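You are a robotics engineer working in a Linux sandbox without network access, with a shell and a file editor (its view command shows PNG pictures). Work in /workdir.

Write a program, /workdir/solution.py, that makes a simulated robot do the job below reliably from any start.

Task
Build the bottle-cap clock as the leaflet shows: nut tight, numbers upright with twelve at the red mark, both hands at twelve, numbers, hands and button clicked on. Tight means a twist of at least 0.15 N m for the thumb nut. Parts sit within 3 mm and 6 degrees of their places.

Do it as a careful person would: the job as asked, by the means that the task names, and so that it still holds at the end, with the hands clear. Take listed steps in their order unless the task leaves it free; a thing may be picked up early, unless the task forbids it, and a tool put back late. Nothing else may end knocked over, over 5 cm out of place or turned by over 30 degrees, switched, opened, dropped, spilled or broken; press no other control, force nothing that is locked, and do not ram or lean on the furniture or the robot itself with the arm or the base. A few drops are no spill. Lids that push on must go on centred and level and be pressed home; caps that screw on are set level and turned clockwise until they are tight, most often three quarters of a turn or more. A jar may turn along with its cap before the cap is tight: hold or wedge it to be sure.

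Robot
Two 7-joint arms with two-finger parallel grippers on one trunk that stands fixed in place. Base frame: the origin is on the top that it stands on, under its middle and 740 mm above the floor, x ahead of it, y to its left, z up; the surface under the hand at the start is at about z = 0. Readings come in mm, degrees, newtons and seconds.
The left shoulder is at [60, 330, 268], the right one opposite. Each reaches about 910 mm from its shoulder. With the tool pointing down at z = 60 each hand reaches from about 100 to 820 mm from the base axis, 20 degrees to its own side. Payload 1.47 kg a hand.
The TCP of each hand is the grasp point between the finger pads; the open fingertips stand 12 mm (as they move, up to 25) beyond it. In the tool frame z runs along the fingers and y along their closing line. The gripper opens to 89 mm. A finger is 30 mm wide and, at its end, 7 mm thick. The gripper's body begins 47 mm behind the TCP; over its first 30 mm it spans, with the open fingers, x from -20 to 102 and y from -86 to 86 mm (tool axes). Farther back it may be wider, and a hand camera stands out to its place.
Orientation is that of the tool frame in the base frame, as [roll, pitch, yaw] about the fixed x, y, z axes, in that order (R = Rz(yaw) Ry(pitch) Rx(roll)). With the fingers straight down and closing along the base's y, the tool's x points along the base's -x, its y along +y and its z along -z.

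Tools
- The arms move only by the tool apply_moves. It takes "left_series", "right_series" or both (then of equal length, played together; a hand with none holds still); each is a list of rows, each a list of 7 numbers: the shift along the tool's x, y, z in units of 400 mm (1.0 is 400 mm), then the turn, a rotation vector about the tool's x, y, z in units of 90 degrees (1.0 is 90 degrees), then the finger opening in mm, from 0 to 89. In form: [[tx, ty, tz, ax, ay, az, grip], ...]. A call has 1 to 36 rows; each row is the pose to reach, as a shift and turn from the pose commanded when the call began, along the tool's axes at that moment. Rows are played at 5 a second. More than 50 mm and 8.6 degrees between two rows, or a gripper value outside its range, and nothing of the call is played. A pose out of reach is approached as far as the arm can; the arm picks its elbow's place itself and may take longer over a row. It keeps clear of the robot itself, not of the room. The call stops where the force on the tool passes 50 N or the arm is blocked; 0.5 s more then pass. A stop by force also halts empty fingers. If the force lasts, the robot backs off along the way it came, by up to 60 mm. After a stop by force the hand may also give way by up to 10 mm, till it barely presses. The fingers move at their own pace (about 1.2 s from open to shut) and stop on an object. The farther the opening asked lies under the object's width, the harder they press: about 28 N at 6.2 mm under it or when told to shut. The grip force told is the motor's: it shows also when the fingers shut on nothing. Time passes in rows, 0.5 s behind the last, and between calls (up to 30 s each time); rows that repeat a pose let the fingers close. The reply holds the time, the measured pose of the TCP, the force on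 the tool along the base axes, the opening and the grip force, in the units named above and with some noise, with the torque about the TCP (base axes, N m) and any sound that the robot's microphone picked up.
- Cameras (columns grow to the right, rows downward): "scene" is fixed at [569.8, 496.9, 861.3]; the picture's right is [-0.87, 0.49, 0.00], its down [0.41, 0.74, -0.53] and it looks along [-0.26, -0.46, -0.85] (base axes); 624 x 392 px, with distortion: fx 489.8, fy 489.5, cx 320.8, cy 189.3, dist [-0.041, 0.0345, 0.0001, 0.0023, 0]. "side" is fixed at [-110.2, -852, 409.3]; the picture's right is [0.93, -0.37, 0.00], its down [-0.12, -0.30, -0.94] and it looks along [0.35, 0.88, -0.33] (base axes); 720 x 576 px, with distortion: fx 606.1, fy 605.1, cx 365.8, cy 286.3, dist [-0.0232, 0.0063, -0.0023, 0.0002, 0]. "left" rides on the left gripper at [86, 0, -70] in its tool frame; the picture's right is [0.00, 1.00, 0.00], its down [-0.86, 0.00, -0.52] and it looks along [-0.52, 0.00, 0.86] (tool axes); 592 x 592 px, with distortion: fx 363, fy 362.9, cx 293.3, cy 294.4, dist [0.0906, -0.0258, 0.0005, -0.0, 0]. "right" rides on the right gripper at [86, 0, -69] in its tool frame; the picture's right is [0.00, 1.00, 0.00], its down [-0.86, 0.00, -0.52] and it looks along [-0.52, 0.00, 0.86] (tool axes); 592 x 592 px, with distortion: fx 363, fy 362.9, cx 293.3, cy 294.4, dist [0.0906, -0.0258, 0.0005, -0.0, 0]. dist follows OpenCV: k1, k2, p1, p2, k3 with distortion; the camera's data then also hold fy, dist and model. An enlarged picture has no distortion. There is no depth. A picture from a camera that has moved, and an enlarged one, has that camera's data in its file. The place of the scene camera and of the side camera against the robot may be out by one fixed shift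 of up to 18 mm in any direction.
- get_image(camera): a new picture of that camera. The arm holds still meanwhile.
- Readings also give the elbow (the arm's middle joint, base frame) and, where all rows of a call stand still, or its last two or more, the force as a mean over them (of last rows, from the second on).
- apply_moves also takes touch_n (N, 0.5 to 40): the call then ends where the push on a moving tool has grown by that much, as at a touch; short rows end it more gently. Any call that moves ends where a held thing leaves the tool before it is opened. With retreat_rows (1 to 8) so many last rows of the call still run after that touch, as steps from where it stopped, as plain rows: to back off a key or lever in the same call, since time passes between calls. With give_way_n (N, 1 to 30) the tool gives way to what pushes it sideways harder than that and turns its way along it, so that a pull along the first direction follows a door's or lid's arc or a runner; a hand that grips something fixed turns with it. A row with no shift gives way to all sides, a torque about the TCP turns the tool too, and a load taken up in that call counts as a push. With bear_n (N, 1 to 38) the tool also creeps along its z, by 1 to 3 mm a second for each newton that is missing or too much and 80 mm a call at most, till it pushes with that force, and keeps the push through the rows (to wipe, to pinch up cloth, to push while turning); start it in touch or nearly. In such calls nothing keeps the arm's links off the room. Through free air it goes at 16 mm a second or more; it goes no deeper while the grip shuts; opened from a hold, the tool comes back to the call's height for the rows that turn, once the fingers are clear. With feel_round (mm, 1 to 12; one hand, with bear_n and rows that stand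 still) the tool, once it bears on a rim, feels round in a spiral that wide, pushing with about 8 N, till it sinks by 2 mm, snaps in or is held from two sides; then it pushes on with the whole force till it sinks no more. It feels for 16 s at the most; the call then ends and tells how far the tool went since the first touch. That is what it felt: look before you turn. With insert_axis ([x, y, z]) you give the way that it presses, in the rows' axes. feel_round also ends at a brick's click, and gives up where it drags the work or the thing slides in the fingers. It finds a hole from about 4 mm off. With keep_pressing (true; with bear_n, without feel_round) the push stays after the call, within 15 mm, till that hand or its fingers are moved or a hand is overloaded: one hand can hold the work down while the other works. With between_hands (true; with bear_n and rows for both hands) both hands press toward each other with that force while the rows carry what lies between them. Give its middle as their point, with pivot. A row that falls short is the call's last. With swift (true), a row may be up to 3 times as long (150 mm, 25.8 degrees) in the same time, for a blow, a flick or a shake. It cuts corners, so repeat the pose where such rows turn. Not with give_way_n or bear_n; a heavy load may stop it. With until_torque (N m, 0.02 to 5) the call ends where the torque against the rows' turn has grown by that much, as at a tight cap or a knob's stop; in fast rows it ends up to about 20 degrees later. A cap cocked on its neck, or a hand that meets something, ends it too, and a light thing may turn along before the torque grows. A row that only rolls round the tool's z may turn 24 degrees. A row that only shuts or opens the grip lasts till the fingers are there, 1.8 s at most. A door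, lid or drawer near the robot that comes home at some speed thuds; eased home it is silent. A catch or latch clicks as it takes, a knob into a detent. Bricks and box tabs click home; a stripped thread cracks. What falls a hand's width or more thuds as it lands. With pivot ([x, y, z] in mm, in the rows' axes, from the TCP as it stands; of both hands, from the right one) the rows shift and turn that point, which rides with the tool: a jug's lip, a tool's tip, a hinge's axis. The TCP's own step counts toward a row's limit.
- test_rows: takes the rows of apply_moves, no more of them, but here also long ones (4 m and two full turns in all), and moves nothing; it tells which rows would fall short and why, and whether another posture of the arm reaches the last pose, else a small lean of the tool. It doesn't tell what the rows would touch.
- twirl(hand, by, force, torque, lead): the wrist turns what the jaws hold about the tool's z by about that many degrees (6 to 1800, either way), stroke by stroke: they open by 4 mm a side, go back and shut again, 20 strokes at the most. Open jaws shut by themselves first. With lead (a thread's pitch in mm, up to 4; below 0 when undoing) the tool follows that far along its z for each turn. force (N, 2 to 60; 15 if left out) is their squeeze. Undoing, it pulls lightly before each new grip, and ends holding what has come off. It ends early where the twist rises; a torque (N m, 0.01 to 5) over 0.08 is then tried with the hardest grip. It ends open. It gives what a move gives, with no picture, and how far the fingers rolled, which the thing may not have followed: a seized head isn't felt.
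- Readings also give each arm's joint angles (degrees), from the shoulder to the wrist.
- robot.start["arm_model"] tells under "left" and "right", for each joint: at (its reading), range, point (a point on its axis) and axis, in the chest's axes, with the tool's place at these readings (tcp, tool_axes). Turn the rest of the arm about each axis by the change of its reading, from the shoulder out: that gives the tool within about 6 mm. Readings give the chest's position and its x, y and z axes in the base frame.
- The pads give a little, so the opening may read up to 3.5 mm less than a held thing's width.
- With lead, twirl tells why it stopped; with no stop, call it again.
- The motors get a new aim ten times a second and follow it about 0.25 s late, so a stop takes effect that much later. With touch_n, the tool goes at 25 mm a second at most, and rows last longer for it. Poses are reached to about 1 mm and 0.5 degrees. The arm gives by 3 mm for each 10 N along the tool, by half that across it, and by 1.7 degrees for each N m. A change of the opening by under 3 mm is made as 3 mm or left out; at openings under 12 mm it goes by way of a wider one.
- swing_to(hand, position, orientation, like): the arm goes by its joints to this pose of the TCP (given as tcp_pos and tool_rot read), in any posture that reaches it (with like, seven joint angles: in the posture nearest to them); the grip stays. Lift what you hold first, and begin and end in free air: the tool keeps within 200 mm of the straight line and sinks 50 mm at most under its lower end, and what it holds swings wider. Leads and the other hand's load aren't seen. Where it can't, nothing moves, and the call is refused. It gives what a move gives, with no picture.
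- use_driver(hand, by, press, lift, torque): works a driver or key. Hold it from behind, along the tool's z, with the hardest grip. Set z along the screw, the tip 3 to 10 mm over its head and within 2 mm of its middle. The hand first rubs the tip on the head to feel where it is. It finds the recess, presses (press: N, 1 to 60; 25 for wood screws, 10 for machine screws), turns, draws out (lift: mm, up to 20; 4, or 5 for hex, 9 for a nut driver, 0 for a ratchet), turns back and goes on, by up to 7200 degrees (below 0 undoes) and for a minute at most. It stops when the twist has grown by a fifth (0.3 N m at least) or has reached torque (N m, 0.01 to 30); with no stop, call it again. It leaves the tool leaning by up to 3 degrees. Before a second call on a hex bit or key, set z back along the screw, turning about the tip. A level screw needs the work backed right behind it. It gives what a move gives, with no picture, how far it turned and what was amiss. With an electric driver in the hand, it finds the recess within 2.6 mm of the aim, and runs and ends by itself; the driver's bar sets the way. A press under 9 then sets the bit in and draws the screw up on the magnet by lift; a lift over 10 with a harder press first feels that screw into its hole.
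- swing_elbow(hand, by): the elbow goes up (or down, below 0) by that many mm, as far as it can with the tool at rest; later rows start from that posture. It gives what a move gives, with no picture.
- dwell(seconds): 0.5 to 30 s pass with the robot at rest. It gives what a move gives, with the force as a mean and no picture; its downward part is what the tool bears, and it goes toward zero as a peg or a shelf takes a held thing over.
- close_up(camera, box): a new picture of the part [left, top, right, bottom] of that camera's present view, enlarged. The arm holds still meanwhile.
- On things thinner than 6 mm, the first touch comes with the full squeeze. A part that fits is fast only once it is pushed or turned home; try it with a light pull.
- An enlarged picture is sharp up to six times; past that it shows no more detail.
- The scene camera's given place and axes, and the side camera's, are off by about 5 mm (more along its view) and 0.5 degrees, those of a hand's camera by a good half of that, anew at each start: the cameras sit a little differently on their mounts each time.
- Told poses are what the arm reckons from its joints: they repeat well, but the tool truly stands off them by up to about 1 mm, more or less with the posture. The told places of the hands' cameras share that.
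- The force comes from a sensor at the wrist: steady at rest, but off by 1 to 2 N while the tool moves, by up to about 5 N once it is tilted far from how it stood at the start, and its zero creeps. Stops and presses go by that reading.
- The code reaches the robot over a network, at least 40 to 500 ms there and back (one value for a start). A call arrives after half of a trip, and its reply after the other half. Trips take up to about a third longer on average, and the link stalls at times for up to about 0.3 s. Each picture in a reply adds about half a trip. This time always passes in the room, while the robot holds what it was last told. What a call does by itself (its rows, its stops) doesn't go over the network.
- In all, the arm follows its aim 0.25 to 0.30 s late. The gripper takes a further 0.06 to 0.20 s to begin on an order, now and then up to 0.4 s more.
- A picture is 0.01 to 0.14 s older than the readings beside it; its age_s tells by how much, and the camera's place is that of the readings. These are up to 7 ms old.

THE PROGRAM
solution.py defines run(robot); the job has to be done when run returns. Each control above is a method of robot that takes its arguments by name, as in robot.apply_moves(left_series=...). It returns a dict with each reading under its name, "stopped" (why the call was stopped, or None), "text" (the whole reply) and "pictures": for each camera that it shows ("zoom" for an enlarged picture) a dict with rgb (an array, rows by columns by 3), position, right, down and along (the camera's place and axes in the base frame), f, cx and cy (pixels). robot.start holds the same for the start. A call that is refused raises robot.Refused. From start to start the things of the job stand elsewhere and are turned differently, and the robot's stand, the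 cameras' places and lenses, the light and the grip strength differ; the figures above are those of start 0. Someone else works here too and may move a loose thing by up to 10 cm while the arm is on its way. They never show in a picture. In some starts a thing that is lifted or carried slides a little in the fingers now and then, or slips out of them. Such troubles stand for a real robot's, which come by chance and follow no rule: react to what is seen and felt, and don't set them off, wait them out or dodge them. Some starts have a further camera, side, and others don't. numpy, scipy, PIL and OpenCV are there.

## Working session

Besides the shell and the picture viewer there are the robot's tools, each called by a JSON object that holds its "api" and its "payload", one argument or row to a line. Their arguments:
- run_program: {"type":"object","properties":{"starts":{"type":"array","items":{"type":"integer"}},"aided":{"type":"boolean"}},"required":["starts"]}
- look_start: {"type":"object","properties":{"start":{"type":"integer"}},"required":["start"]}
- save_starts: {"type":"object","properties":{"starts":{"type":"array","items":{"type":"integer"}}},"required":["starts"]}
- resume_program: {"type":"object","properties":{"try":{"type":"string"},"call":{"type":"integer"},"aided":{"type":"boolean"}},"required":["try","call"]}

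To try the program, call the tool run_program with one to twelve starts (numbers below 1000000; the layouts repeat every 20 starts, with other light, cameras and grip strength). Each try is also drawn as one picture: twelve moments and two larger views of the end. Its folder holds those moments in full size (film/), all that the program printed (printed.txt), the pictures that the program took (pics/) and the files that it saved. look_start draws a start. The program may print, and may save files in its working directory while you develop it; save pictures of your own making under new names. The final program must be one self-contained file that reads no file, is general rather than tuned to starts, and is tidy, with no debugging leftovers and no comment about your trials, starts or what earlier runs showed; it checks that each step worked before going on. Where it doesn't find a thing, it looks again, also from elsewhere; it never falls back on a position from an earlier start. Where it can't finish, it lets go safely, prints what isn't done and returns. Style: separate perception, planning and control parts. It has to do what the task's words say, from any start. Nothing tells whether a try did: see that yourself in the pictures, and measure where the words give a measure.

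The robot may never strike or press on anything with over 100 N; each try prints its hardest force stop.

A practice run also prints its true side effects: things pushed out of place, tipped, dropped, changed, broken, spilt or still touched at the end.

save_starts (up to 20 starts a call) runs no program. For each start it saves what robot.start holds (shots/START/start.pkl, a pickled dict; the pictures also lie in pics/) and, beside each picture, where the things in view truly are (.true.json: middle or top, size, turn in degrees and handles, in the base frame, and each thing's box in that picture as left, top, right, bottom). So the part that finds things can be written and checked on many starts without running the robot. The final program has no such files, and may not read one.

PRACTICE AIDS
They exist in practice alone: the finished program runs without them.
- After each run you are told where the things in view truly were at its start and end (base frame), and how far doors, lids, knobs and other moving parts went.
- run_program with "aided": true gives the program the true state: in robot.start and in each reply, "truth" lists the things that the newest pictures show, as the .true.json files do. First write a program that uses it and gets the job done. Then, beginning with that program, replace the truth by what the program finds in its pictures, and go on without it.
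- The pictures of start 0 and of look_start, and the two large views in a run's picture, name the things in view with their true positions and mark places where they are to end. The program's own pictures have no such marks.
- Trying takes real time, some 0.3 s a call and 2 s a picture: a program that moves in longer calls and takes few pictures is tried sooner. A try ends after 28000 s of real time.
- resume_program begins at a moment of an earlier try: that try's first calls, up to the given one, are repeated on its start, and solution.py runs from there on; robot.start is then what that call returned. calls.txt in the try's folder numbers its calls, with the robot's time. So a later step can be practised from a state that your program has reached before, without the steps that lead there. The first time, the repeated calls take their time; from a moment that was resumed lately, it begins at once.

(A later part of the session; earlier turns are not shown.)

```bash
cd /workdir && cat src/p6*
```

```text
# ---------------------------------------------------------------------------
# Control: two arms that take turns, and looking for things with them
# ---------------------------------------------------------------------------

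# Rounds of views from high above: the arm, and its camera's x and y.
SURVEYS = ((("left", 300, 370), ("left", 300, 30), ("right", 300, -400)),
           (("right", 370, -520), ("right", 380, -200), ("left", 380, 120), ("left", 350, 420)))
SURVEY_HEIGHT, WIDE_HEIGHT, CLOSE_HEIGHT = 520.0, 290.0, 75.0
LOOSE_PARTS = (WASHER, NUT, HOUR_HAND, MINUTE_HAND, BUTTON)


class Crew:
    """Both arms; one works at a time while the other keeps out of its way."""

    def __init__(self, robot):
        self.arms = {side: Arm(robot, side) for side in ("left", "right")}
        self.bench = Bench([arm.chain for arm in self.arms.values()])
        self.arm = self.arms["left"]
        self.calibrated_on = {}
        self.overviews = []
        self.last_seen = {}

    @property
    def chains(self):
        return [self.arm.chain] + [arm.chain for arm in self.arms.values() if arm is not self.arm]

    @property
    def clicked(self):
        """Whether a click was heard since this was last unset."""
        return any(arm.clicked for arm in self.arms.values())

    @clicked.setter
    def clicked(self, value):
        for arm in self.arms.values():
            arm.clicked = value

    def use(self, chain):
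        for arm in self.arms.values():
            if arm.chain is chain:
                self.arm = arm
            else:
                self.park(arm)

    def use_for(self, *points):
        """Sets to work the arm that reaches the points best, with its camera calibrated."""
        def effort(chain):
            tools = [pointing_down(point, bearing(point - chain.foot)) for point in points]
            return sum(strain(chain, tool) for tool in tools) + 0.6 * (chain is not self.arm.chain)

        self.use(min(self.chains, key=effort))
        self.calibrate()

    def park(self, arm):
        goal = parking_pose(arm.chain, self.bench)
        if gap_between(arm.tool, goal)[0] > 30:
            self.rise(arm)
            arm.swing(goal)

    def rise(self, arm):
        """Lifts the tool into free air."""
        azimuth, radius, z, *_, roll = arm.chain.polar(arm.tool, arm.angles)
        stands = (azimuth, np.clip(radius, 270, 430)), (np.clip(azimuth, -45, 45), 300), (0, 350)
        goals = [arm.chain.from_polar((*stand, 260, 0, 0, roll)) for stand in stands]
        if z < 220 and not arm.reach_any(goals, self.obstacles()):
            raise Trouble(f"the {arm.side} arm found no clear way up")

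    def freshen(self):
        """Brings the arm back into its usual posture, elbow up."""
        self.rise(self.arm)
        azimuth, radius, z, *_ = self.arm.chain.polar(self.arm.tool)
        self.arm.swing(self.arm.chain.from_polar((azimuth, np.clip(radius, 270, 400), max(z, 280), 0, 0, 0)))

    def obstacles(self):
        return self.bench.obstacles()

    def visit(self, point, height, rolls):
        """Takes the camera to a vantage near each roll in turn, beginning at the nearer end."""
        arm, obstacles = self.arm, self.obstacles()
        arm.opening = max(arm.opening, 89.0 if height > 150 else 60.0)
        now = arm.chain.polar(arm.tool, arm.angles)[5]
        visited = []
        for roll in sorted(rolls, reverse=abs(max(rolls) - now) < abs(min(rolls) - now)):
            if arm.reach_any(itertools.islice(vantages(arm, point, height, roll, visited, obstacles), 8), obstacles):
                visited.append(arm.tool)
                yield arm

    def look_from(self, point, height, rolls, size=None):
        """Views of a point from as many sides as there are rolls, or from two at least."""
        views = [arm.look(point if size else None, size) for arm in self.visit(point, height, rolls)]
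        if len(views) < min(len(rolls), 2):
            raise Trouble(f"the {self.arm.side} arm has no vantage of {np.round(point)}")
        return views

    def go_look(self, point, height, roll=0):
        """Takes the camera to one vantage of a point."""
        if not any(self.visit(point, height, (roll,))):
            raise Trouble(f"the {self.arm.side} arm has no vantage of {np.round(point)}")

    def survey(self, stands):
        """Views of the whole table from high above."""
        views = []
        for side, x, y in stands:
            self.use(self.arms[side].chain)
            self.rise(self.arm)
            self.arm.swing(overhead_pose(self.arm, (x, y, SURVEY_HEIGHT)))
            self.arm.set_fingers(89)
            if not self.arm.lens.cast.any():
                self.arm.lens.learn_cast(self.arm.look())
            views.append(self.arm.look())
        return views

    def get_bearings(self):
        """Finds the large things, the papers and the movement."""
        bench, views = self.bench, []
        for stands in SURVEYS:
            views += self.survey(stands)
            for thing in (CRADLE, DIAL, TRAY, STRIP):
                taken = [bench.solids(other)[0] for other in bench.poses]
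                pose = bench.poses.get(thing, find_large(views, thing, RISER_TOP * (thing is DIAL), taken))
                if pose is not None:
                    bench.poses[thing] = pose
            missing = [thing.name for thing in (CRADLE, DIAL, TRAY, STRIP) if thing not in bench.poses]
            if not missing:
                break
        else:
            raise Trouble(f"not found: {', '.join(missing)}")
        bench.poses[DIAL] = facing_right_way(views, DIAL, bench.poses[DIAL])
        bench.stands = [RISER.moved(shift(z=-RISER_TOP) @ bench.poses[DIAL])]
        for chain, other in itertools.permutations(self.chains):
            chain.neighbour = other.solids(parking_pose(other, bench))
        self.add_overviews(views)

    def add_overviews(self, views):
        """Learns from wide views where the papers stand and where the table is bare."""
        self.overviews += views
        self.bench.papers = find_papers(self.overviews, self.bench.stands[:1] + self.bench.solids(DIAL)[:1])
        grid = map_grid((150, 560))
        roomy = bare_table(self.overviews, grid) > 45
        self.bench.bare_spots = list(grid[::5, ::5][roomy[::5, ::5]])

    def calibrate(self):
        """Measures how the working arm's camera sits, on the cradle or on the board once that lies there."""
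        arm, bench = self.arm, self.bench
        thing = DIAL if DIAL in bench.fitted else CRADLE
        if self.calibrated_on.get(arm.side) is thing:
            return
        guess = level(bench.poses[thing])
        guess[2, 3] = CRADLE_SEAT * (thing is DIAL)
        point = carry(guess, thing.middle)
        views = [view for height, rolls in ((215, (0,)), (100, (-120, -40, 40, 120)))
                 for view in self.look_from(point, height, rolls, 1.15 * thing.size)]
        others = [solid for part in bench.fitted if part is not thing for solid in bench.solids(part)]
        own_poses = [find_near(view, thing, guess) for view in views]
        pose = calibrate(views, thing.shape, guess, own_poses, others)
        pose = facing_right_way(views, thing, pose)
        if agreement(views, thing.shape, pose, None, others) < 0.45:
            raise Trouble(f"the {arm.side} camera does not show the {thing.name} as expected")
        bench.move(thing, pose)
        self.calibrated_on[arm.side] = thing

    def see(self, part, guess, spread, reach, others=None):
        """The part's pose near the guess, from where the camera stands; None if it isn't there."""
        point = carry(guess, part.middle)
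        view = self.arm.look(point, 1.15 * part.size + 16)
        if others is None:
            others = self.bench.near(point, part)
        pose, shown = refine([view], part, guess, spread, reach, others)
        return pose if shown > WELL_SEEN + 0.1 * (part in HANDS) else None

    def see_on_shaft(self, hand):
        """The pose of a hand on the shaft, from where the camera stands; None if it isn't there."""
        seat = self.bench.seat(hand)
        view = self.arm.look(place_of(seat), 2 * hand.size)
        pose, shown = hand_on_shaft(view, hand, seat, self.bench.near(place_of(seat), hand))
        return pose if shown > FULLY_SEEN else None

    def check_base(self):
        """Measures anew the cradle, or the board once that lies on it, from where the camera stands."""
        arm, bench = self.arm, self.bench
        thing = DIAL if DIAL in bench.fitted else CRADLE
        others = [solid for part in bench.fitted if part is not thing for solid in bench.solids(part)]
        if arm.load:
            others += [solid.moved(arm.tool @ arm.load.hold) for solid in arm.load.part.shape.solids]
        view = arm.look(carry(bench.poses[thing], thing.middle), 1.05 * thing.size)
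        pose = fit([view], thing.shape, bench.poses[thing], (2, 2, 0.5, 0.1, 0.1, 0.7), (3, 2, 1.4, 1, 0.6), None, others)
        if agreement([view], thing.shape, pose, None, others) < 0.4:
            raise Trouble(f"the {thing.name} does not show where it was")
        bench.move(thing, pose)

    def measure_shaft(self):
        """Measures where the movement's shaft stands."""
        bench = self.bench
        views = self.look_from(carry(bench.poses[MOVEMENT], (0, 0, 42)), 65, (-45, 45), 60)
        self.check_base()
        others = [solid for part in bench.fitted if part is not MOVEMENT for solid in bench.solids(part)]
        pose = fit(views, SHAFT, bench.poses[MOVEMENT], (2, 2, 0.5, 0, 0, 0), (2, 1.5, 1, 0.6, 0.4, 0.3), None, others)
        if agreement(views, SHAFT, pose, None, others) < 0.35:
            raise Trouble("the shaft does not show in the middle of the board")
        bench.poses[MOVEMENT] = pose

    def wide_views(self, point, enlarged=False):
        """A wide view around a point, if an arm gets there, and four enlarged parts of it if asked for."""
        self.use_for(point)
        tiles = [(point + (x, y, 30), 150) for x, y in itertools.product((-50, 50), repeat=2) if enlarged]
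        return [arm.look(*tile) for arm in self.visit(point, WIDE_HEIGHT, (0,)) for tile in [(), *tiles]]

    def take_stock(self):
        """Finds the loose parts about the strip and reads the caps on the tray."""
        bench = self.bench
        views = self.wide_views(place_of(bench.poses[STRIP]) + (30, 0, 0))
        for view in views:
            bench.poses[STRIP] = level(find_near(view, STRIP, bench.poses[STRIP], held=True))
        self.add_overviews(views)
        self.read_caps()
        for part in LOOSE_PARTS:
            self.find_in(views, part)
        if WASHER in bench.poses:
            x, y, z = place_of(bench.poses[WASHER])
            bench.stands += [turned_body([(radius, 0), (radius, max(z + top, 1))], 12, (x, y))
                             for radius, top in ((8.5, -1), (3.5, 7))]

    def read_caps(self):
        """Measures the tray, wherever it has got to, and reads the caps on its posts."""
        bench = self.bench
        point = carry(bench.poses[TRAY], (0, 0, 25))
        self.use_for(point)
        unread = [cap for cap in CAPS if cap not in bench.fitted]
        for arm in self.visit(point, 210, (-90, 90)):
            view = arm.look(point, 280)
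            bench.move(TRAY, level(find_near(view, TRAY, bench.poses[TRAY], held=True)))
            read = read_tray(view, bench.poses[TRAY])
            bench.poses.update({cap: read[cap] for cap in unread if cap in read})
            unread = [cap for cap in unread if cap not in read]
            if not unread:
                break

    def find_in(self, views, part):
        """Takes a close look at what the wide views show of the part's paint; tells whether that was the part."""
        if part is DIAL:
            return self.find_board(views)
        blobs = [blob for view in views for blob in blobs_of(view, part, self.bench.lookalikes(part), 12)]
        tried = []
        for merit, view, pixel in sorted(blobs, key=lambda blob: -blob[0]):
            point = self.on_surface(view, pixel, part)
            if merit > 0.1 and len(tried) < 3 and all(length(point - other) > 25 for other in tried):
                tried.append(point)
                if self.locate(part, point):
                    return True
        return False

    def on_surface(self, view, pixel, part):
        """The point just above whatever lies under a pixel."""
        points = np.array([view.at_height(pixel, z) for z in range(70, 0, -2)])
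        gaps = np.min([solid.distance(points) for solid in self.bench.obstacles(part)], axis=0)
        return points[np.argmax((gaps < 4) | (points[:, 2] < 5))]

    def locate(self, part, point):
        """Measures from three sides how a part lies near the point; tells whether it is there.

        The nut looks the same from both ends; its top is taken to be where it was last.
        """
        bench = self.bench
        self.use_for(point, place_of(bench.poses[CRADLE]))
        views = [arm.look(point, 1.3 * part.size + 55) for arm in self.visit(point, CLOSE_HEIGHT + part.size / 2, (-90, 0, 90))]
        others = bench.near(point - 5 * UP, part)
        pose = pose_near(views, part, point, bench.lookalikes(part), others) if len(views) > 1 else None
        if pose is None:
            return False
        top = self.last_seen[part][:3, 2] if part is NUT and part in self.last_seen else UP
        if part in (WASHER, NUT) and pose[:3, 2] @ top < 0:
            pose = part.turned_over(pose)
        if tilt_of(pose) < 4:
            pose = refine(views, part, level(pose), (1, 1, 1, 0, 0, 2), 1, others)[0]
        bench.poses[part] = pose
        if bench.lies_on(TRAY, point):
            self.check_tray(views, point)
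        return True

    def check_tray(self, views, point):
        """Measures the posts and the caps about a point of the tray in close views."""
        bench = self.bench
        others = bench.near(point * (1, 1, 0), TRAY)
        pose = fit(views, POSTS, bench.poses[TRAY], (1.5, 1.5, 0, 0, 0, 0.3), (2, 1.4, 1, 0.6), None, others)
        if agreement(views, POSTS, pose, None, others) > 0.4:
            bench.poses[TRAY] = pose
        for cap in CAPS:
            if cap in bench.poses and length(place_of(bench.poses[cap]) - point) < 55:
                pose, shown = refine(views, cap, bench.poses[cap], (1.5, 1.5, 1, 3, 3, 5), 2, bench.near(point, cap))
                if shown > FULLY_SEEN:
                    bench.poses[cap] = pose

    def find_board(self, views):
        guess = find_large(views, DIAL, RISER_TOP)
        if guess is None:
            return False
        point = carry(guess, DIAL.middle)
        self.use_for(point, place_of(self.bench.poses[CRADLE]))
        views = self.look_from(point, 210, (-60, 60), 330)
        pose = fit(views, DIAL.shape, find_near(views[-1], DIAL, guess), (5, 5, 15, 5, 5, 3), (6, 4, 3, 2, 1.4, 1, 0.6))
        if agreement(views, DIAL.shape, pose) < WELL_SEEN:
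            return False
        self.bench.poses[DIAL] = facing_right_way(views, DIAL, level(pose) if tilt_of(pose) < 1 else pose)
        return True

    def forget(self, part, pose):
        """Notes that a part has to be looked for, and where to begin."""
        self.bench.poses.pop(part, None)
        self.last_seen[part] = pose

    def search(self, part):
        """Looks for a part where it was last seen, then where it may have got to, then everywhere."""
        bench = self.bench
        bench.poses.pop(part, None)
        if part in CAPS:
            self.read_caps()
        if part in bench.poses or (part not in self.last_seen and self.find_in(self.overviews, part)):
            return
        for pose in [self.last_seen.get(part, self.arm.tool)] + [bench.poses[thing] for thing in (CRADLE, STRIP, TRAY)]:
            if self.find_in(self.wide_views(place_of(pose) * (1, 1, 0), enlarged=part is WASHER), part):
                return
        for stands in SURVEYS:
            if self.find_in(self.survey(stands), part):
                return
        raise Missing(f"the {part.name} is nowhere to be seen")
```

```bash
cd /workdir && cat src/p7*
```

```text
# ---------------------------------------------------------------------------
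# Control: taking a part up, carrying it and putting it down
# ---------------------------------------------------------------------------

SQUEEZE, STRADDLE = 8.0, 9.5
TOUCH, CLICK_FORCE = 3.5, 32.0
NUDGES = [np.zeros(3)] * 2 + [radius * heading(angle) for radius, first in ((0.7, 0), (1.5, 45))
                              for angle in range(first, 360, 90)]


def way_out(tool):
    """The direction nearest to up in which open fingers pass by what is between them."""
    return unit(UP - tool[:3, 1] * tool[2, 1])


class Handler(Crew):
    def __init__(self, robot):
        super().__init__(robot)
        self.setbacks = 0

    def plan(self, part, targets, most_effort):
        """The best plan that an arm can follow, or None; its arm is set to work.

        For every second setback of the present step one plan is passed over.
        """
        source = self.bench.poses[part]
        source = shift(z=-min(carry(source, part.corners)[:, 2].min(), 0)) @ source
        refused, chosen = [], []
        for plan in plan_moves(self.chains, part, source, targets, self.bench.obstacles(part), most_effort):
            ends = source @ plan.grasp, plan.target @ plan.grasp
            if all(chain is not plan.chain or wrists_apart(end, tool) for chain, tool in refused for end in ends):
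                self.use(plan.chain)
                out_of_reach = [(plan.chain, end) for end in ends if self.arm.way_to(shift(z=HOVER) @ end) is None]
                refused += out_of_reach
                chosen += [] if out_of_reach else [plan]
                if len(chosen) > self.setbacks // 2 or len(refused) > 10:
                    break
        if not chosen:
            return None
        self.use(chosen[-1].chain)
        self.calibrate()
        return chosen[-1]

    def take(self, part, plan):
        """Goes over the part, makes sure that it is still there, grips it and lifts it."""
        arm, bench = self.arm, self.bench
        source = bench.poses[part]
        out = way_out(source @ plan.grasp)
        arm.opening = plan.grip.width + plan.room
        arm.travel(frame(out * (2 * HOVER if part is DIAL else HOVER)) @ source @ plan.grasp, self.obstacles())
        spread = (2, 2, 0.3, 0, 0, 3) if tilt_of(source) < 1 else (1, 1, 1, 1, 1, 1)
        seen = self.see(part, source, spread, 3)
        if seen is None:
            self.forget(part, source)
            raise Trouble(f"the {part.name} is no longer where it was")
        grasp = seen @ plan.grasp
        bench.poses[part] = seen
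        arm.move(frame(out * min(plan.grip.band[1] + 8, 20)) @ grasp)
        blocked = arm.feel_to(grasp, TOUCH, pace=1.5 if plan.grip.graze else 3) > 1.5 + plan.grip.graze
        self.forget(part, seen)
        if blocked:
            raise Trouble(f"the fingers met something on their way to the {part.name}")
        aside = bench.way_off_robot(part, seen)
        arm.load, self.clicked = Load(part, plan.grip.width, inverse(arm.tool) @ seen, frame(aside) @ seen), False
        arm.set_fingers(plan.grip.width - SQUEEZE)
        self.check_grip()
        arm.back_off(out * LIFT + aside, pace=8)

    def check_grip(self):
        arm = self.arm
        part = arm.load.part
        self.last_seen[part] = arm.tool @ arm.load.hold
        if not arm.is_holding():
            arm.load = None
            raise Trouble(f"the {part.name} is not in the fingers; they read {arm.width} mm")

    def check_load(self):
        """Measures how the part sits in the fingers."""
        arm, load = self.arm, self.arm.load
        self.check_grip()
        guess = arm.tool @ load.hold
        view = arm.look(carry(guess, load.part.middle), 1.15 * load.part.size + 16)
        pose, shown = pose_in_fingers(view, load.part, guess, carry(arm.tool, (0, 0, fingertip(arm.width) - 3)))
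        if shown < WELL_SEEN:
            raise Trouble(f"the {load.part.name} does not sit in the fingers as it was taken")
        load.hold = inverse(arm.tool) @ pose

    def bring(self, pose):
        """Carries the load to this pose of its own."""
        self.arm.travel(pose @ inverse(self.arm.load.hold), self.obstacles())
        self.check_load()

    def release(self):
        """Opens the fingers a little; the part is taken to stay where it is."""
        arm, load = self.arm, self.arm.load
        self.bench.poses[load.part] = arm.tool @ load.hold
        arm.load = None
        arm.set_fingers(max(load.width, arm.width) + RELEASE_ROOM)

    def withdraw(self, by=HOVER):
        self.arm.move(frame(way_out(self.arm.aim) * by) @ self.arm.aim, pace=15)

    def set_down(self, pose):
        """From above, lowers the load to a pose or until it touches, and leaves it there."""
        arm, part = self.arm, self.arm.load.part
        arm.feel_to(pose @ inverse(arm.load.hold), TOUCH)
        self.release()
        self.forget(part, pose)
        self.withdraw()

    def put_aside(self, part, point):
        """Sets a part down on the bare table near a point, more upright than it lay if need be; tells whether it could."""
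        bench = self.bench
        spots = bench.free_spots(part, point)
        plans = (self.plan(part, resting_targets(part, spots, *way), 5)
                 for way in ways_to_rest(part, tilt_of(bench.poses[part])))
        plan = next(filter(None, plans), None)
        if plan:
            self.take(part, plan)
            self.bring(shift(z=20) @ plan.target)
            self.set_down(plan.target)
            self.relocate(part, shift(z=-carry(plan.target, part.corners)[:, 2].min()) @ plan.target)
        return plan is not None

    def relocate(self, part, pose):
        """Finds a part that has been left at about this pose."""
        self.forget(part, pose)
        if not self.locate(part, carry(pose, part.middle)):
            self.search(part)

    def make_room(self, part):
        """For a part that no grasp gets at, takes a loose neighbour away, or else draws the part into the open."""
        bench = self.bench
        point = carry(bench.poses[part], part.shape.solids[0].corners.mean(axis=0))
        gaps = {other: min(solid.distance(point) for solid in bench.solids(other))
                for other in (NUT, *CAPS, *HANDS, BUTTON) if other in bench.poses and other not in (part, *bench.fitted)}
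        if not any(gaps[other] < part.width / 2 + 15 and self.put_aside(other, point) for other in sorted(gaps, key=gaps.get)):
            self.drag(part)

    def drag(self, part):
        """Rests the shut fingers on a part and draws it along."""
        pose = self.bench.poses[part]
        drags = plan_drags(self.chains, part, pose, self.bench.obstacles(part))
        for chain, tool, way in itertools.islice(drags, 8 * self.setbacks, 8 * self.setbacks + 8):
            self.use(chain)
            self.calibrate()
            arm = self.arm
            arm.opening = 0.0
            if arm.reach_any([shift(z=20) @ tool], self.obstacles()):
                self.forget(part, pose)
                arm.feel_to(shift(z=-5) @ tool, TOUCH, pace=2)
                arm.bear(shift(z=-1.5) @ arm.aim, 1.0)
                arm.feel_to(frame(way) @ arm.aim, 12)
                arm.back_off(HOVER * UP)
                return self.relocate(part, frame(way) @ pose)
        self.forget(part, pose)
        raise Trouble(f"the fingers cannot get at the {part.name}")

    def insert(self, part, spin):
        """Lowers the load into its seat, turned by spin; where it catches, tries again a little aside."""
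        arm, seat = self.arm, SEATS[part]
        self.bring(shift(z=seat.mouth + 4 + part.size / 8) @ self.bench.seat(part) @ spin)
        if part is not DIAL:
            self.check_base()
        for nudge in NUDGES:
            goal = frame(nudge) @ self.bench.seat(part) @ spin @ inverse(arm.load.hold)
            arm.move(shift(z=seat.mouth + 2) @ goal, pace=5)
            arm.feel_to(shift(z=seat.drop - 0.5) @ goal, seat.push, pace=1.5)
            self.check_grip()
            if arm.tool[2, 3] - goal[2, 3] < seat.slack:
                return
            arm.move(shift(z=seat.mouth + 4) @ goal, pace=5)
            self.check_load()
        raise Trouble(f"the {part.name} catches above its seat")

    def upright_grasp(self, part, pose):
        """The tool's pose, straight down and turned as little as may be, for a part in its seat.

        On a cap the fingers close toward the shaft, where there are no neighbours.
        """
        seat = self.bench.seat(part)
        step = 180 if part.period == 360 else part.period
        yaw = yaw_of(seat) + bearing(peg_place(part.number)) + 90 if part.number else yaw_of(pose @ part.grips[0].holds[0])
        yaw += step * round(wrap(yaw_of(self.arm.aim) - yaw) / step)
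        return pointing_down((*seat[:2, 3], pose[2, 3] + (0 if part.number else 1.5) + fingertip(part.width)), yaw)

    def reach_round(self, part, pose):
        """Puts the open fingers on both sides of a part in its seat."""
        arm, grasp = self.arm, self.upright_grasp(part, pose)
        arm.opening = part.width + GRASP_ROOM
        distance, angle = gap_between(arm.aim, grasp)
        if distance > 4 or angle > 10:
            self.come_over(shift(z=15) @ grasp)
        if arm.feel_to(grasp, TOUCH) > 2:
            raise Trouble(f"the fingers met something beside the {part.name}")

    def come_over(self, tool):
        """Goes to a pose over the board; from near by it only rises first."""
        arm = self.arm
        if length(place_of(arm.aim) - place_of(tool)) > 60 or gap_between(arm.aim, tool)[1] > 45:
            arm.travel(tool, self.obstacles())
        else:
            self.withdraw(max(tool[2, 3] - arm.aim[2, 3], 0))
            arm.move(tool, pace=15)

    def touch_top(self, part):
        """Brings the fingertips down on the top of a part in its seat.

        On a hand they stand on both sides of the shaft, and leave the blade in view.
        """
        arm, bench = self.arm, self.bench
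        opening, yaw = (STRADDLE, yaw_of(bench.poses[part])) if part in HANDS else (0, yaw_of(arm.aim))
        tool = pointing_down(place_of(bench.seat(part)) + UP * (part.corners[:, 2].max() + fingertip(opening)), yaw)
        self.come_over(shift(z=7) @ tool)
        arm.set_fingers(opening)
        if arm.feel_to(shift(z=-1) @ tool, TOUCH, pace=1.5) > 5:
            raise Trouble(f"the {part.name} stands too high to be pressed home")

    def press_home(self, part):
        """From a touch, presses on the top of a part and lifts the fingers off it."""
        arm = self.arm
        arm.press(CLICK_FORCE)
        arm.play([shift(z=4) @ arm.aim])
        arm.set_fingers(part.width + GRASP_ROOM)
        self.withdraw(4)

    def put_back(self):
        """Sets the load down where it came from, or else as it hangs on the bare table."""
        arm, load = self.arm, self.arm.load
        hanging = frame(rotation=(arm.tool @ load.hold)[:3, :3])
        hanging = shift(z=-carry(hanging, load.part.corners)[:, 2].min()) @ hanging
        for pose in [load.source] + [frame(spot) @ hanging for spot in self.bench.free_spots(load.part, place_of(arm.tool))]:
            if arm.reach_any([shift(z=HOVER) @ pose @ inverse(load.hold)], self.obstacles()):
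                return self.set_down(pose)
        raise Trouble(f"the {arm.side} arm finds no place for the {load.part.name}")

    def let_go(self):
        """Frees the working arm: puts its load back where it came from and rises."""
        arm = self.arm
        arm.wait()
        arm.reckon()
        if arm.load and not arm.is_holding():
            self.forget(arm.load.part, arm.tool @ arm.load.hold)
            arm.load = None
        if arm.load and self.clicked:
            self.release()
        if arm.load:
            arm.back_off(way_out(arm.aim) * max(20, 100 - arm.aim[2, 3]))
            self.put_back()
        elif arm.aim[2, 3] < 130:
            arm.set_fingers(arm.width + RELEASE_ROOM)
            arm.back_off(way_out(arm.aim) * 50)
        self.freshen()
```

```bash
cd /workdir && cat src/p8*; cat dev/build.sh; cat dev/res.sh
```

```text
# ---------------------------------------------------------------------------
# The job: the steps of the leaflet
# ---------------------------------------------------------------------------

LEAFLET = [MOVEMENT, DIAL, WASHER, NUT, *CAPS, HOUR_HAND, MINUTE_HAND, BUTTON]
NUT_TORQUE = 0.25
TRIES = 8


class Builder(Handler):
    def __init__(self, robot):
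        super().__init__(robot)
        self.shaft_seen_by = None

    def steps(self):
        yield self.get_bearings
        for part in LEAFLET:
            if part is WASHER:
                yield self.take_stock
            yield functools.partial(self.fit, part)
        yield self.look_over

    def carry_out(self, step):
        """Does a step; after a setback the arm lets go and begins the step anew."""
        self.clicked = False
        for self.setbacks in range(TRIES):
            try:
                if self.setbacks:
                    self.let_go()
                return step()
            except Missing:
                raise
            except (Trouble, self.arm.robot.Refused) as trouble:
                print(f"Setback: {trouble}.")
        raise Trouble(f"a step failed {TRIES} times")

    def fit(self, part):
        """Gets a part from wherever it is into its seat and makes it fast."""
        bench = self.bench
        if part not in bench.poses or (part is DIAL and part not in self.last_seen):
            self.search(part)
            self.last_seen[part] = bench.poses[part]
        if not self.sits(part):
            self.insert(part, self.fetch(part))
            if part is NUT and (inverse(bench.seat(NUT)) @ self.arm.tool @ self.arm.load.hold)[2, 3] < 2.5:
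                self.reject_nut()
            if part is BUTTON:
                self.arm.press(12)
            self.release()
        if part is NUT:
            self.tighten()
        elif part in (*CAPS, *HANDS, BUTTON):
            self.click(part)
        self.confirm(part)
        bench.fitted.append(part)
        if part in (MOVEMENT, DIAL, NUT):
            self.shaft_seen_by = None

    def offset(self, part):
        """How far a part is from its seat: aside, above, tilted and turned."""
        pose = inverse(self.bench.seat(part)) @ self.bench.poses[part]
        return length(pose[:2, 3]), pose[2, 3], tilt_of(pose), wrap(yaw_of(pose), part.period)

    def sits(self, part):
        """Whether the part lies in its seat, if not yet fast; the movement and the board must not ride on a rim."""
        aside, above, tilt, turned = self.offset(part)
        if part in (MOVEMENT, DIAL):
            return aside < 2.5 and abs(above + math.radians(tilt) * part.size / 2) < 2.3 and abs(turned) < 4
        return aside < 2.5 and -2.5 < above < SEATS[part].slack + 1.5 and tilt < 12 and (abs(turned) < 20 or part not in CAPS)

    def fetch(self, part):
        """Takes the part so that it can go into its seat, and tells by what it is to be turned there.

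        A part that lies awry, or out of reach of such a grasp, is first set down on the bare table.
        """
        bench = self.bench
        for _ in range(8):
            source, seat = bench.poses[part], bench.seat(part)
            upright = tilt_of(source) < 5 or part in (WASHER, DIAL)
            plan = upright and self.plan(part, fixed_targets(part, seat), 3.5)
            if plan:
                if part not in (MOVEMENT, *CAPS) and self.shaft_seen_by is not self.arm:
                    self.measure_shaft()
                    self.shaft_seen_by = self.arm
                self.take(part, plan)
                return turn(z=yaw_of(inverse(seat) @ plan.target))
            if not self.put_aside(part, place_of((source + seat) / 2 if upright else source)):
                self.make_room(part)
        raise Trouble(f"the {part.name} does not come to lie upright")

    def see_seated(self, part, spread):
        """Measures a part in its seat from where the camera stands; None if it doesn't show."""
        bench = self.bench
        pose = self.see_on_shaft(part) if part in HANDS else self.see(part, bench.poses[part], spread, 3)
        if pose is not None:
            bench.poses[part] = pose
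        return pose

    def inspect(self, part, spread):
        """Measures a part in its seat from where the camera stands, or else from other sides."""
        guess = self.bench.poses[part]
        near = length(place_of(self.arm.tool) - place_of(guess)) < 130 + part.size / 2
        steep = unit(place_of(self.arm.tool @ self.arm.mount) - place_of(guess))[2] > 0.5
        if near and steep and self.see_seated(part, spread) is not None:
            return
        self.withdraw(25 * near)
        for _ in self.visit(carry(guess, part.middle), CLOSE_HEIGHT + part.size / 2, (-60, 60)):
            if self.see_seated(part, spread) is not None:
                return
        self.forget(part, guess)
        raise Trouble(f"the {part.name} does not show in its seat")

    def over_seat(self, part, height):
        """The part's pose, set level and centred at a height over its seat."""
        return shift(z=height) @ self.bench.seat(part) @ turn(z=self.offset(part)[3])

    def tighten(self):
        """Screws the nut down until the wrist feels that it is tight."""
        arm, bench = self.arm, self.bench
        idle = 0
        for _ in range(8):
            height = self.offset(NUT)[1]
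            self.reach_round(NUT, self.over_seat(NUT, max(height, 0)))
            idle += height < 1.5
            if idle > 2:
                self.take_nut_off()
            start = arm.tool[2, 3]
            tight = arm.screw(1800, NUT_TORQUE)
            bench.poses[NUT] = self.over_seat(NUT, max(height + arm.tool[2, 3] - start, 0))
            if tight:
                self.withdraw()
                self.freshen()
                return
            self.inspect(NUT, (0.3, 0.3, 3, 1, 1, 10))
        raise Trouble("the nut does not become tight")

    def take_nut_off(self):
        """Grips a nut that spins freely on the washer, so that it is set aside and then turned over."""
        arm, bench = self.arm, self.bench
        pose = bench.poses.pop(NUT)
        spot = bench.free_spots(NUT, place_of(pose), 1)[0]
        arm.load = Load(NUT, NUT.width, inverse(arm.tool) @ pose, frame(spot, pose[:3, :3]))
        arm.set_fingers(NUT.width - SQUEEZE)
        self.reject_nut()

    def reject_nut(self):
        """The thread only bites with the nut the right way up."""
        load = self.arm.load
        load.hold, load.source = NUT.turned_over(load.hold), NUT.turned_over(load.source)
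        raise Trouble("the nut does not catch the thread this way up")

    def aim(self, part):
        """Brings a part in its seat down to its catch; a cap is also twisted until its number stands upright."""
        arm, bench = self.arm, self.bench
        for _ in range(5):
            self.inspect(part, (0.7, 0.7, 3, 4, 4, 6))
            if not self.sits(part):
                raise Trouble(f"the {part.name} does not sit in its place")
            _, above, _, turned = self.offset(part)
            if self.clicked or (above < 3.5 and (abs(turned) < 2.5 or part in HANDS)):
                return
            pose = self.over_seat(part, above)
            self.reach_round(part, pose)
            grasp = inverse(pose) @ arm.aim
            arm.set_fingers(part.width - SQUEEZE)
            arm.move(pose @ turn(z=-turned) @ grasp, pace=2)
            arm.feel_to(bench.seat(part) @ grasp, TOUCH, pace=1.5)
            bench.poses[part] = arm.tool @ inverse(grasp)
            arm.set_fingers(part.width + GRASP_ROOM)
        raise Trouble(f"the {part.name} does not settle in its seat")

    def set_to_twelve(self, hand):
        """Turns a hand with the fingertips that rest on it; left loose, it would swing off again."""
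        arm, seat = self.arm, self.bench.seat(hand)
        arm.move(shift(z=-1.5) @ arm.aim)
        for _ in range(6):
            if self.see_seated(hand, None) is None:
                raise Trouble(f"the {hand.name} does not show under the fingers")
            turned = self.offset(hand)[3]
            if abs(turned) < 1.2 or self.clicked:
                return
            arm.move(seat @ turn(z=-turned) @ inverse(seat) @ arm.aim)
        raise Trouble(f"the {hand.name} does not follow the fingers")

    def click(self, part):
        """Makes sure that a part points the right way and presses it home, unless it has clicked already."""
        if part is not BUTTON:
            self.aim(part)
        if not self.clicked:
            self.touch_top(part)
            if part in HANDS:
                self.set_to_twelve(part)
            self.press_home(part)
        if not self.clicked:
            raise Trouble(f"the {part.name} does not click")

    def confirm(self, part):
        """Checks by a picture that the part is where it belongs."""
        arm, bench = self.arm, self.bench
        if arm.aim[2, 3] < 150:
            self.withdraw(max(SEATS[part].mouth, 20) if part is not DIAL else 70)
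        if part in (MOVEMENT, DIAL, *CAPS):
            self.inspect(part, (1.5, 1.5, 1, 1, 1, 3))
        else:
            self.go_look(place_of(bench.poses[part]), CLOSE_HEIGHT)
            self.check_base()
            bench.poses[part] = self.over_seat(part, 0)
            self.inspect(part, (0.3, 0.3, 3, 2, 2, 10))
        aside, above, tilt, turned = self.offset(part)
        if not self.sits(part) or abs(above) > 2.5 or tilt > 6 or (abs(turned) > 5.5 and part.period == 360):
            raise Trouble(f"the {part.name} is {aside:.1f} mm aside, {above:.1f} mm high and turned by {turned:.0f} degrees")

    def look_over(self):
        """Checks in one last view that all the parts are still in place."""
        bench = self.bench
        self.go_look(carry(bench.poses[DIAL], DIAL.middle), 130)
        self.check_base()
        view = self.arm.look(carry(bench.poses[DIAL], DIAL.middle), 220)
        for part in (*CAPS, *HANDS, BUTTON):
            if refine([view], part, bench.poses[part], (1, 1, 0.3, 0, 0, 2), 1, bench.obstacles(part))[1] < 0.3:
                print(f"The {part.name} does not show clearly in the last view.")

    def stand_clear(self):
        for arm in self.arms.values():
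            self.park(arm)


def run(robot):
    builder = Builder(robot)
    try:
        for step in builder.steps():
            builder.carry_out(step)
        closing = [builder.stand_clear]
    except Trouble as trouble:
        print(f"Giving up: {trouble}.")
        closing = [builder.let_go, builder.stand_clear]
    for action in closing:
        try:
            action()
        except (Trouble, robot.Refused) as trouble:
            print(f"While clearing the hands: {trouble}.")
    undone = [part.name for part in LEAFLET if part not in builder.bench.fitted]
    print(f"Not fitted: {', '.join(undone)}." if undone else "The clock is built.")
#!/bin/bash
# build.sh [dev files...]  -> solution.py
cd /workdir; cat src/p*.py "$@" > solution.py; python3 -m py_compile solution.py && wc -l solution.py
#!/bin/bash
# res.sh run step [stop [extra-json]] : prepare a resume; prints the try and call
d=$(ls -d /workdir/runs/$1*); s=$(printf %02d $2)
echo "{\"resume\":\"$d/state$s.pkl\",\"stop\":${3:-99}${4:+,$4}}" > /workdir/dev/opt.json
/workdir/dev/build.sh dev/log.py; basename $d; grep "^STEP $2 " $d/log.txt
```

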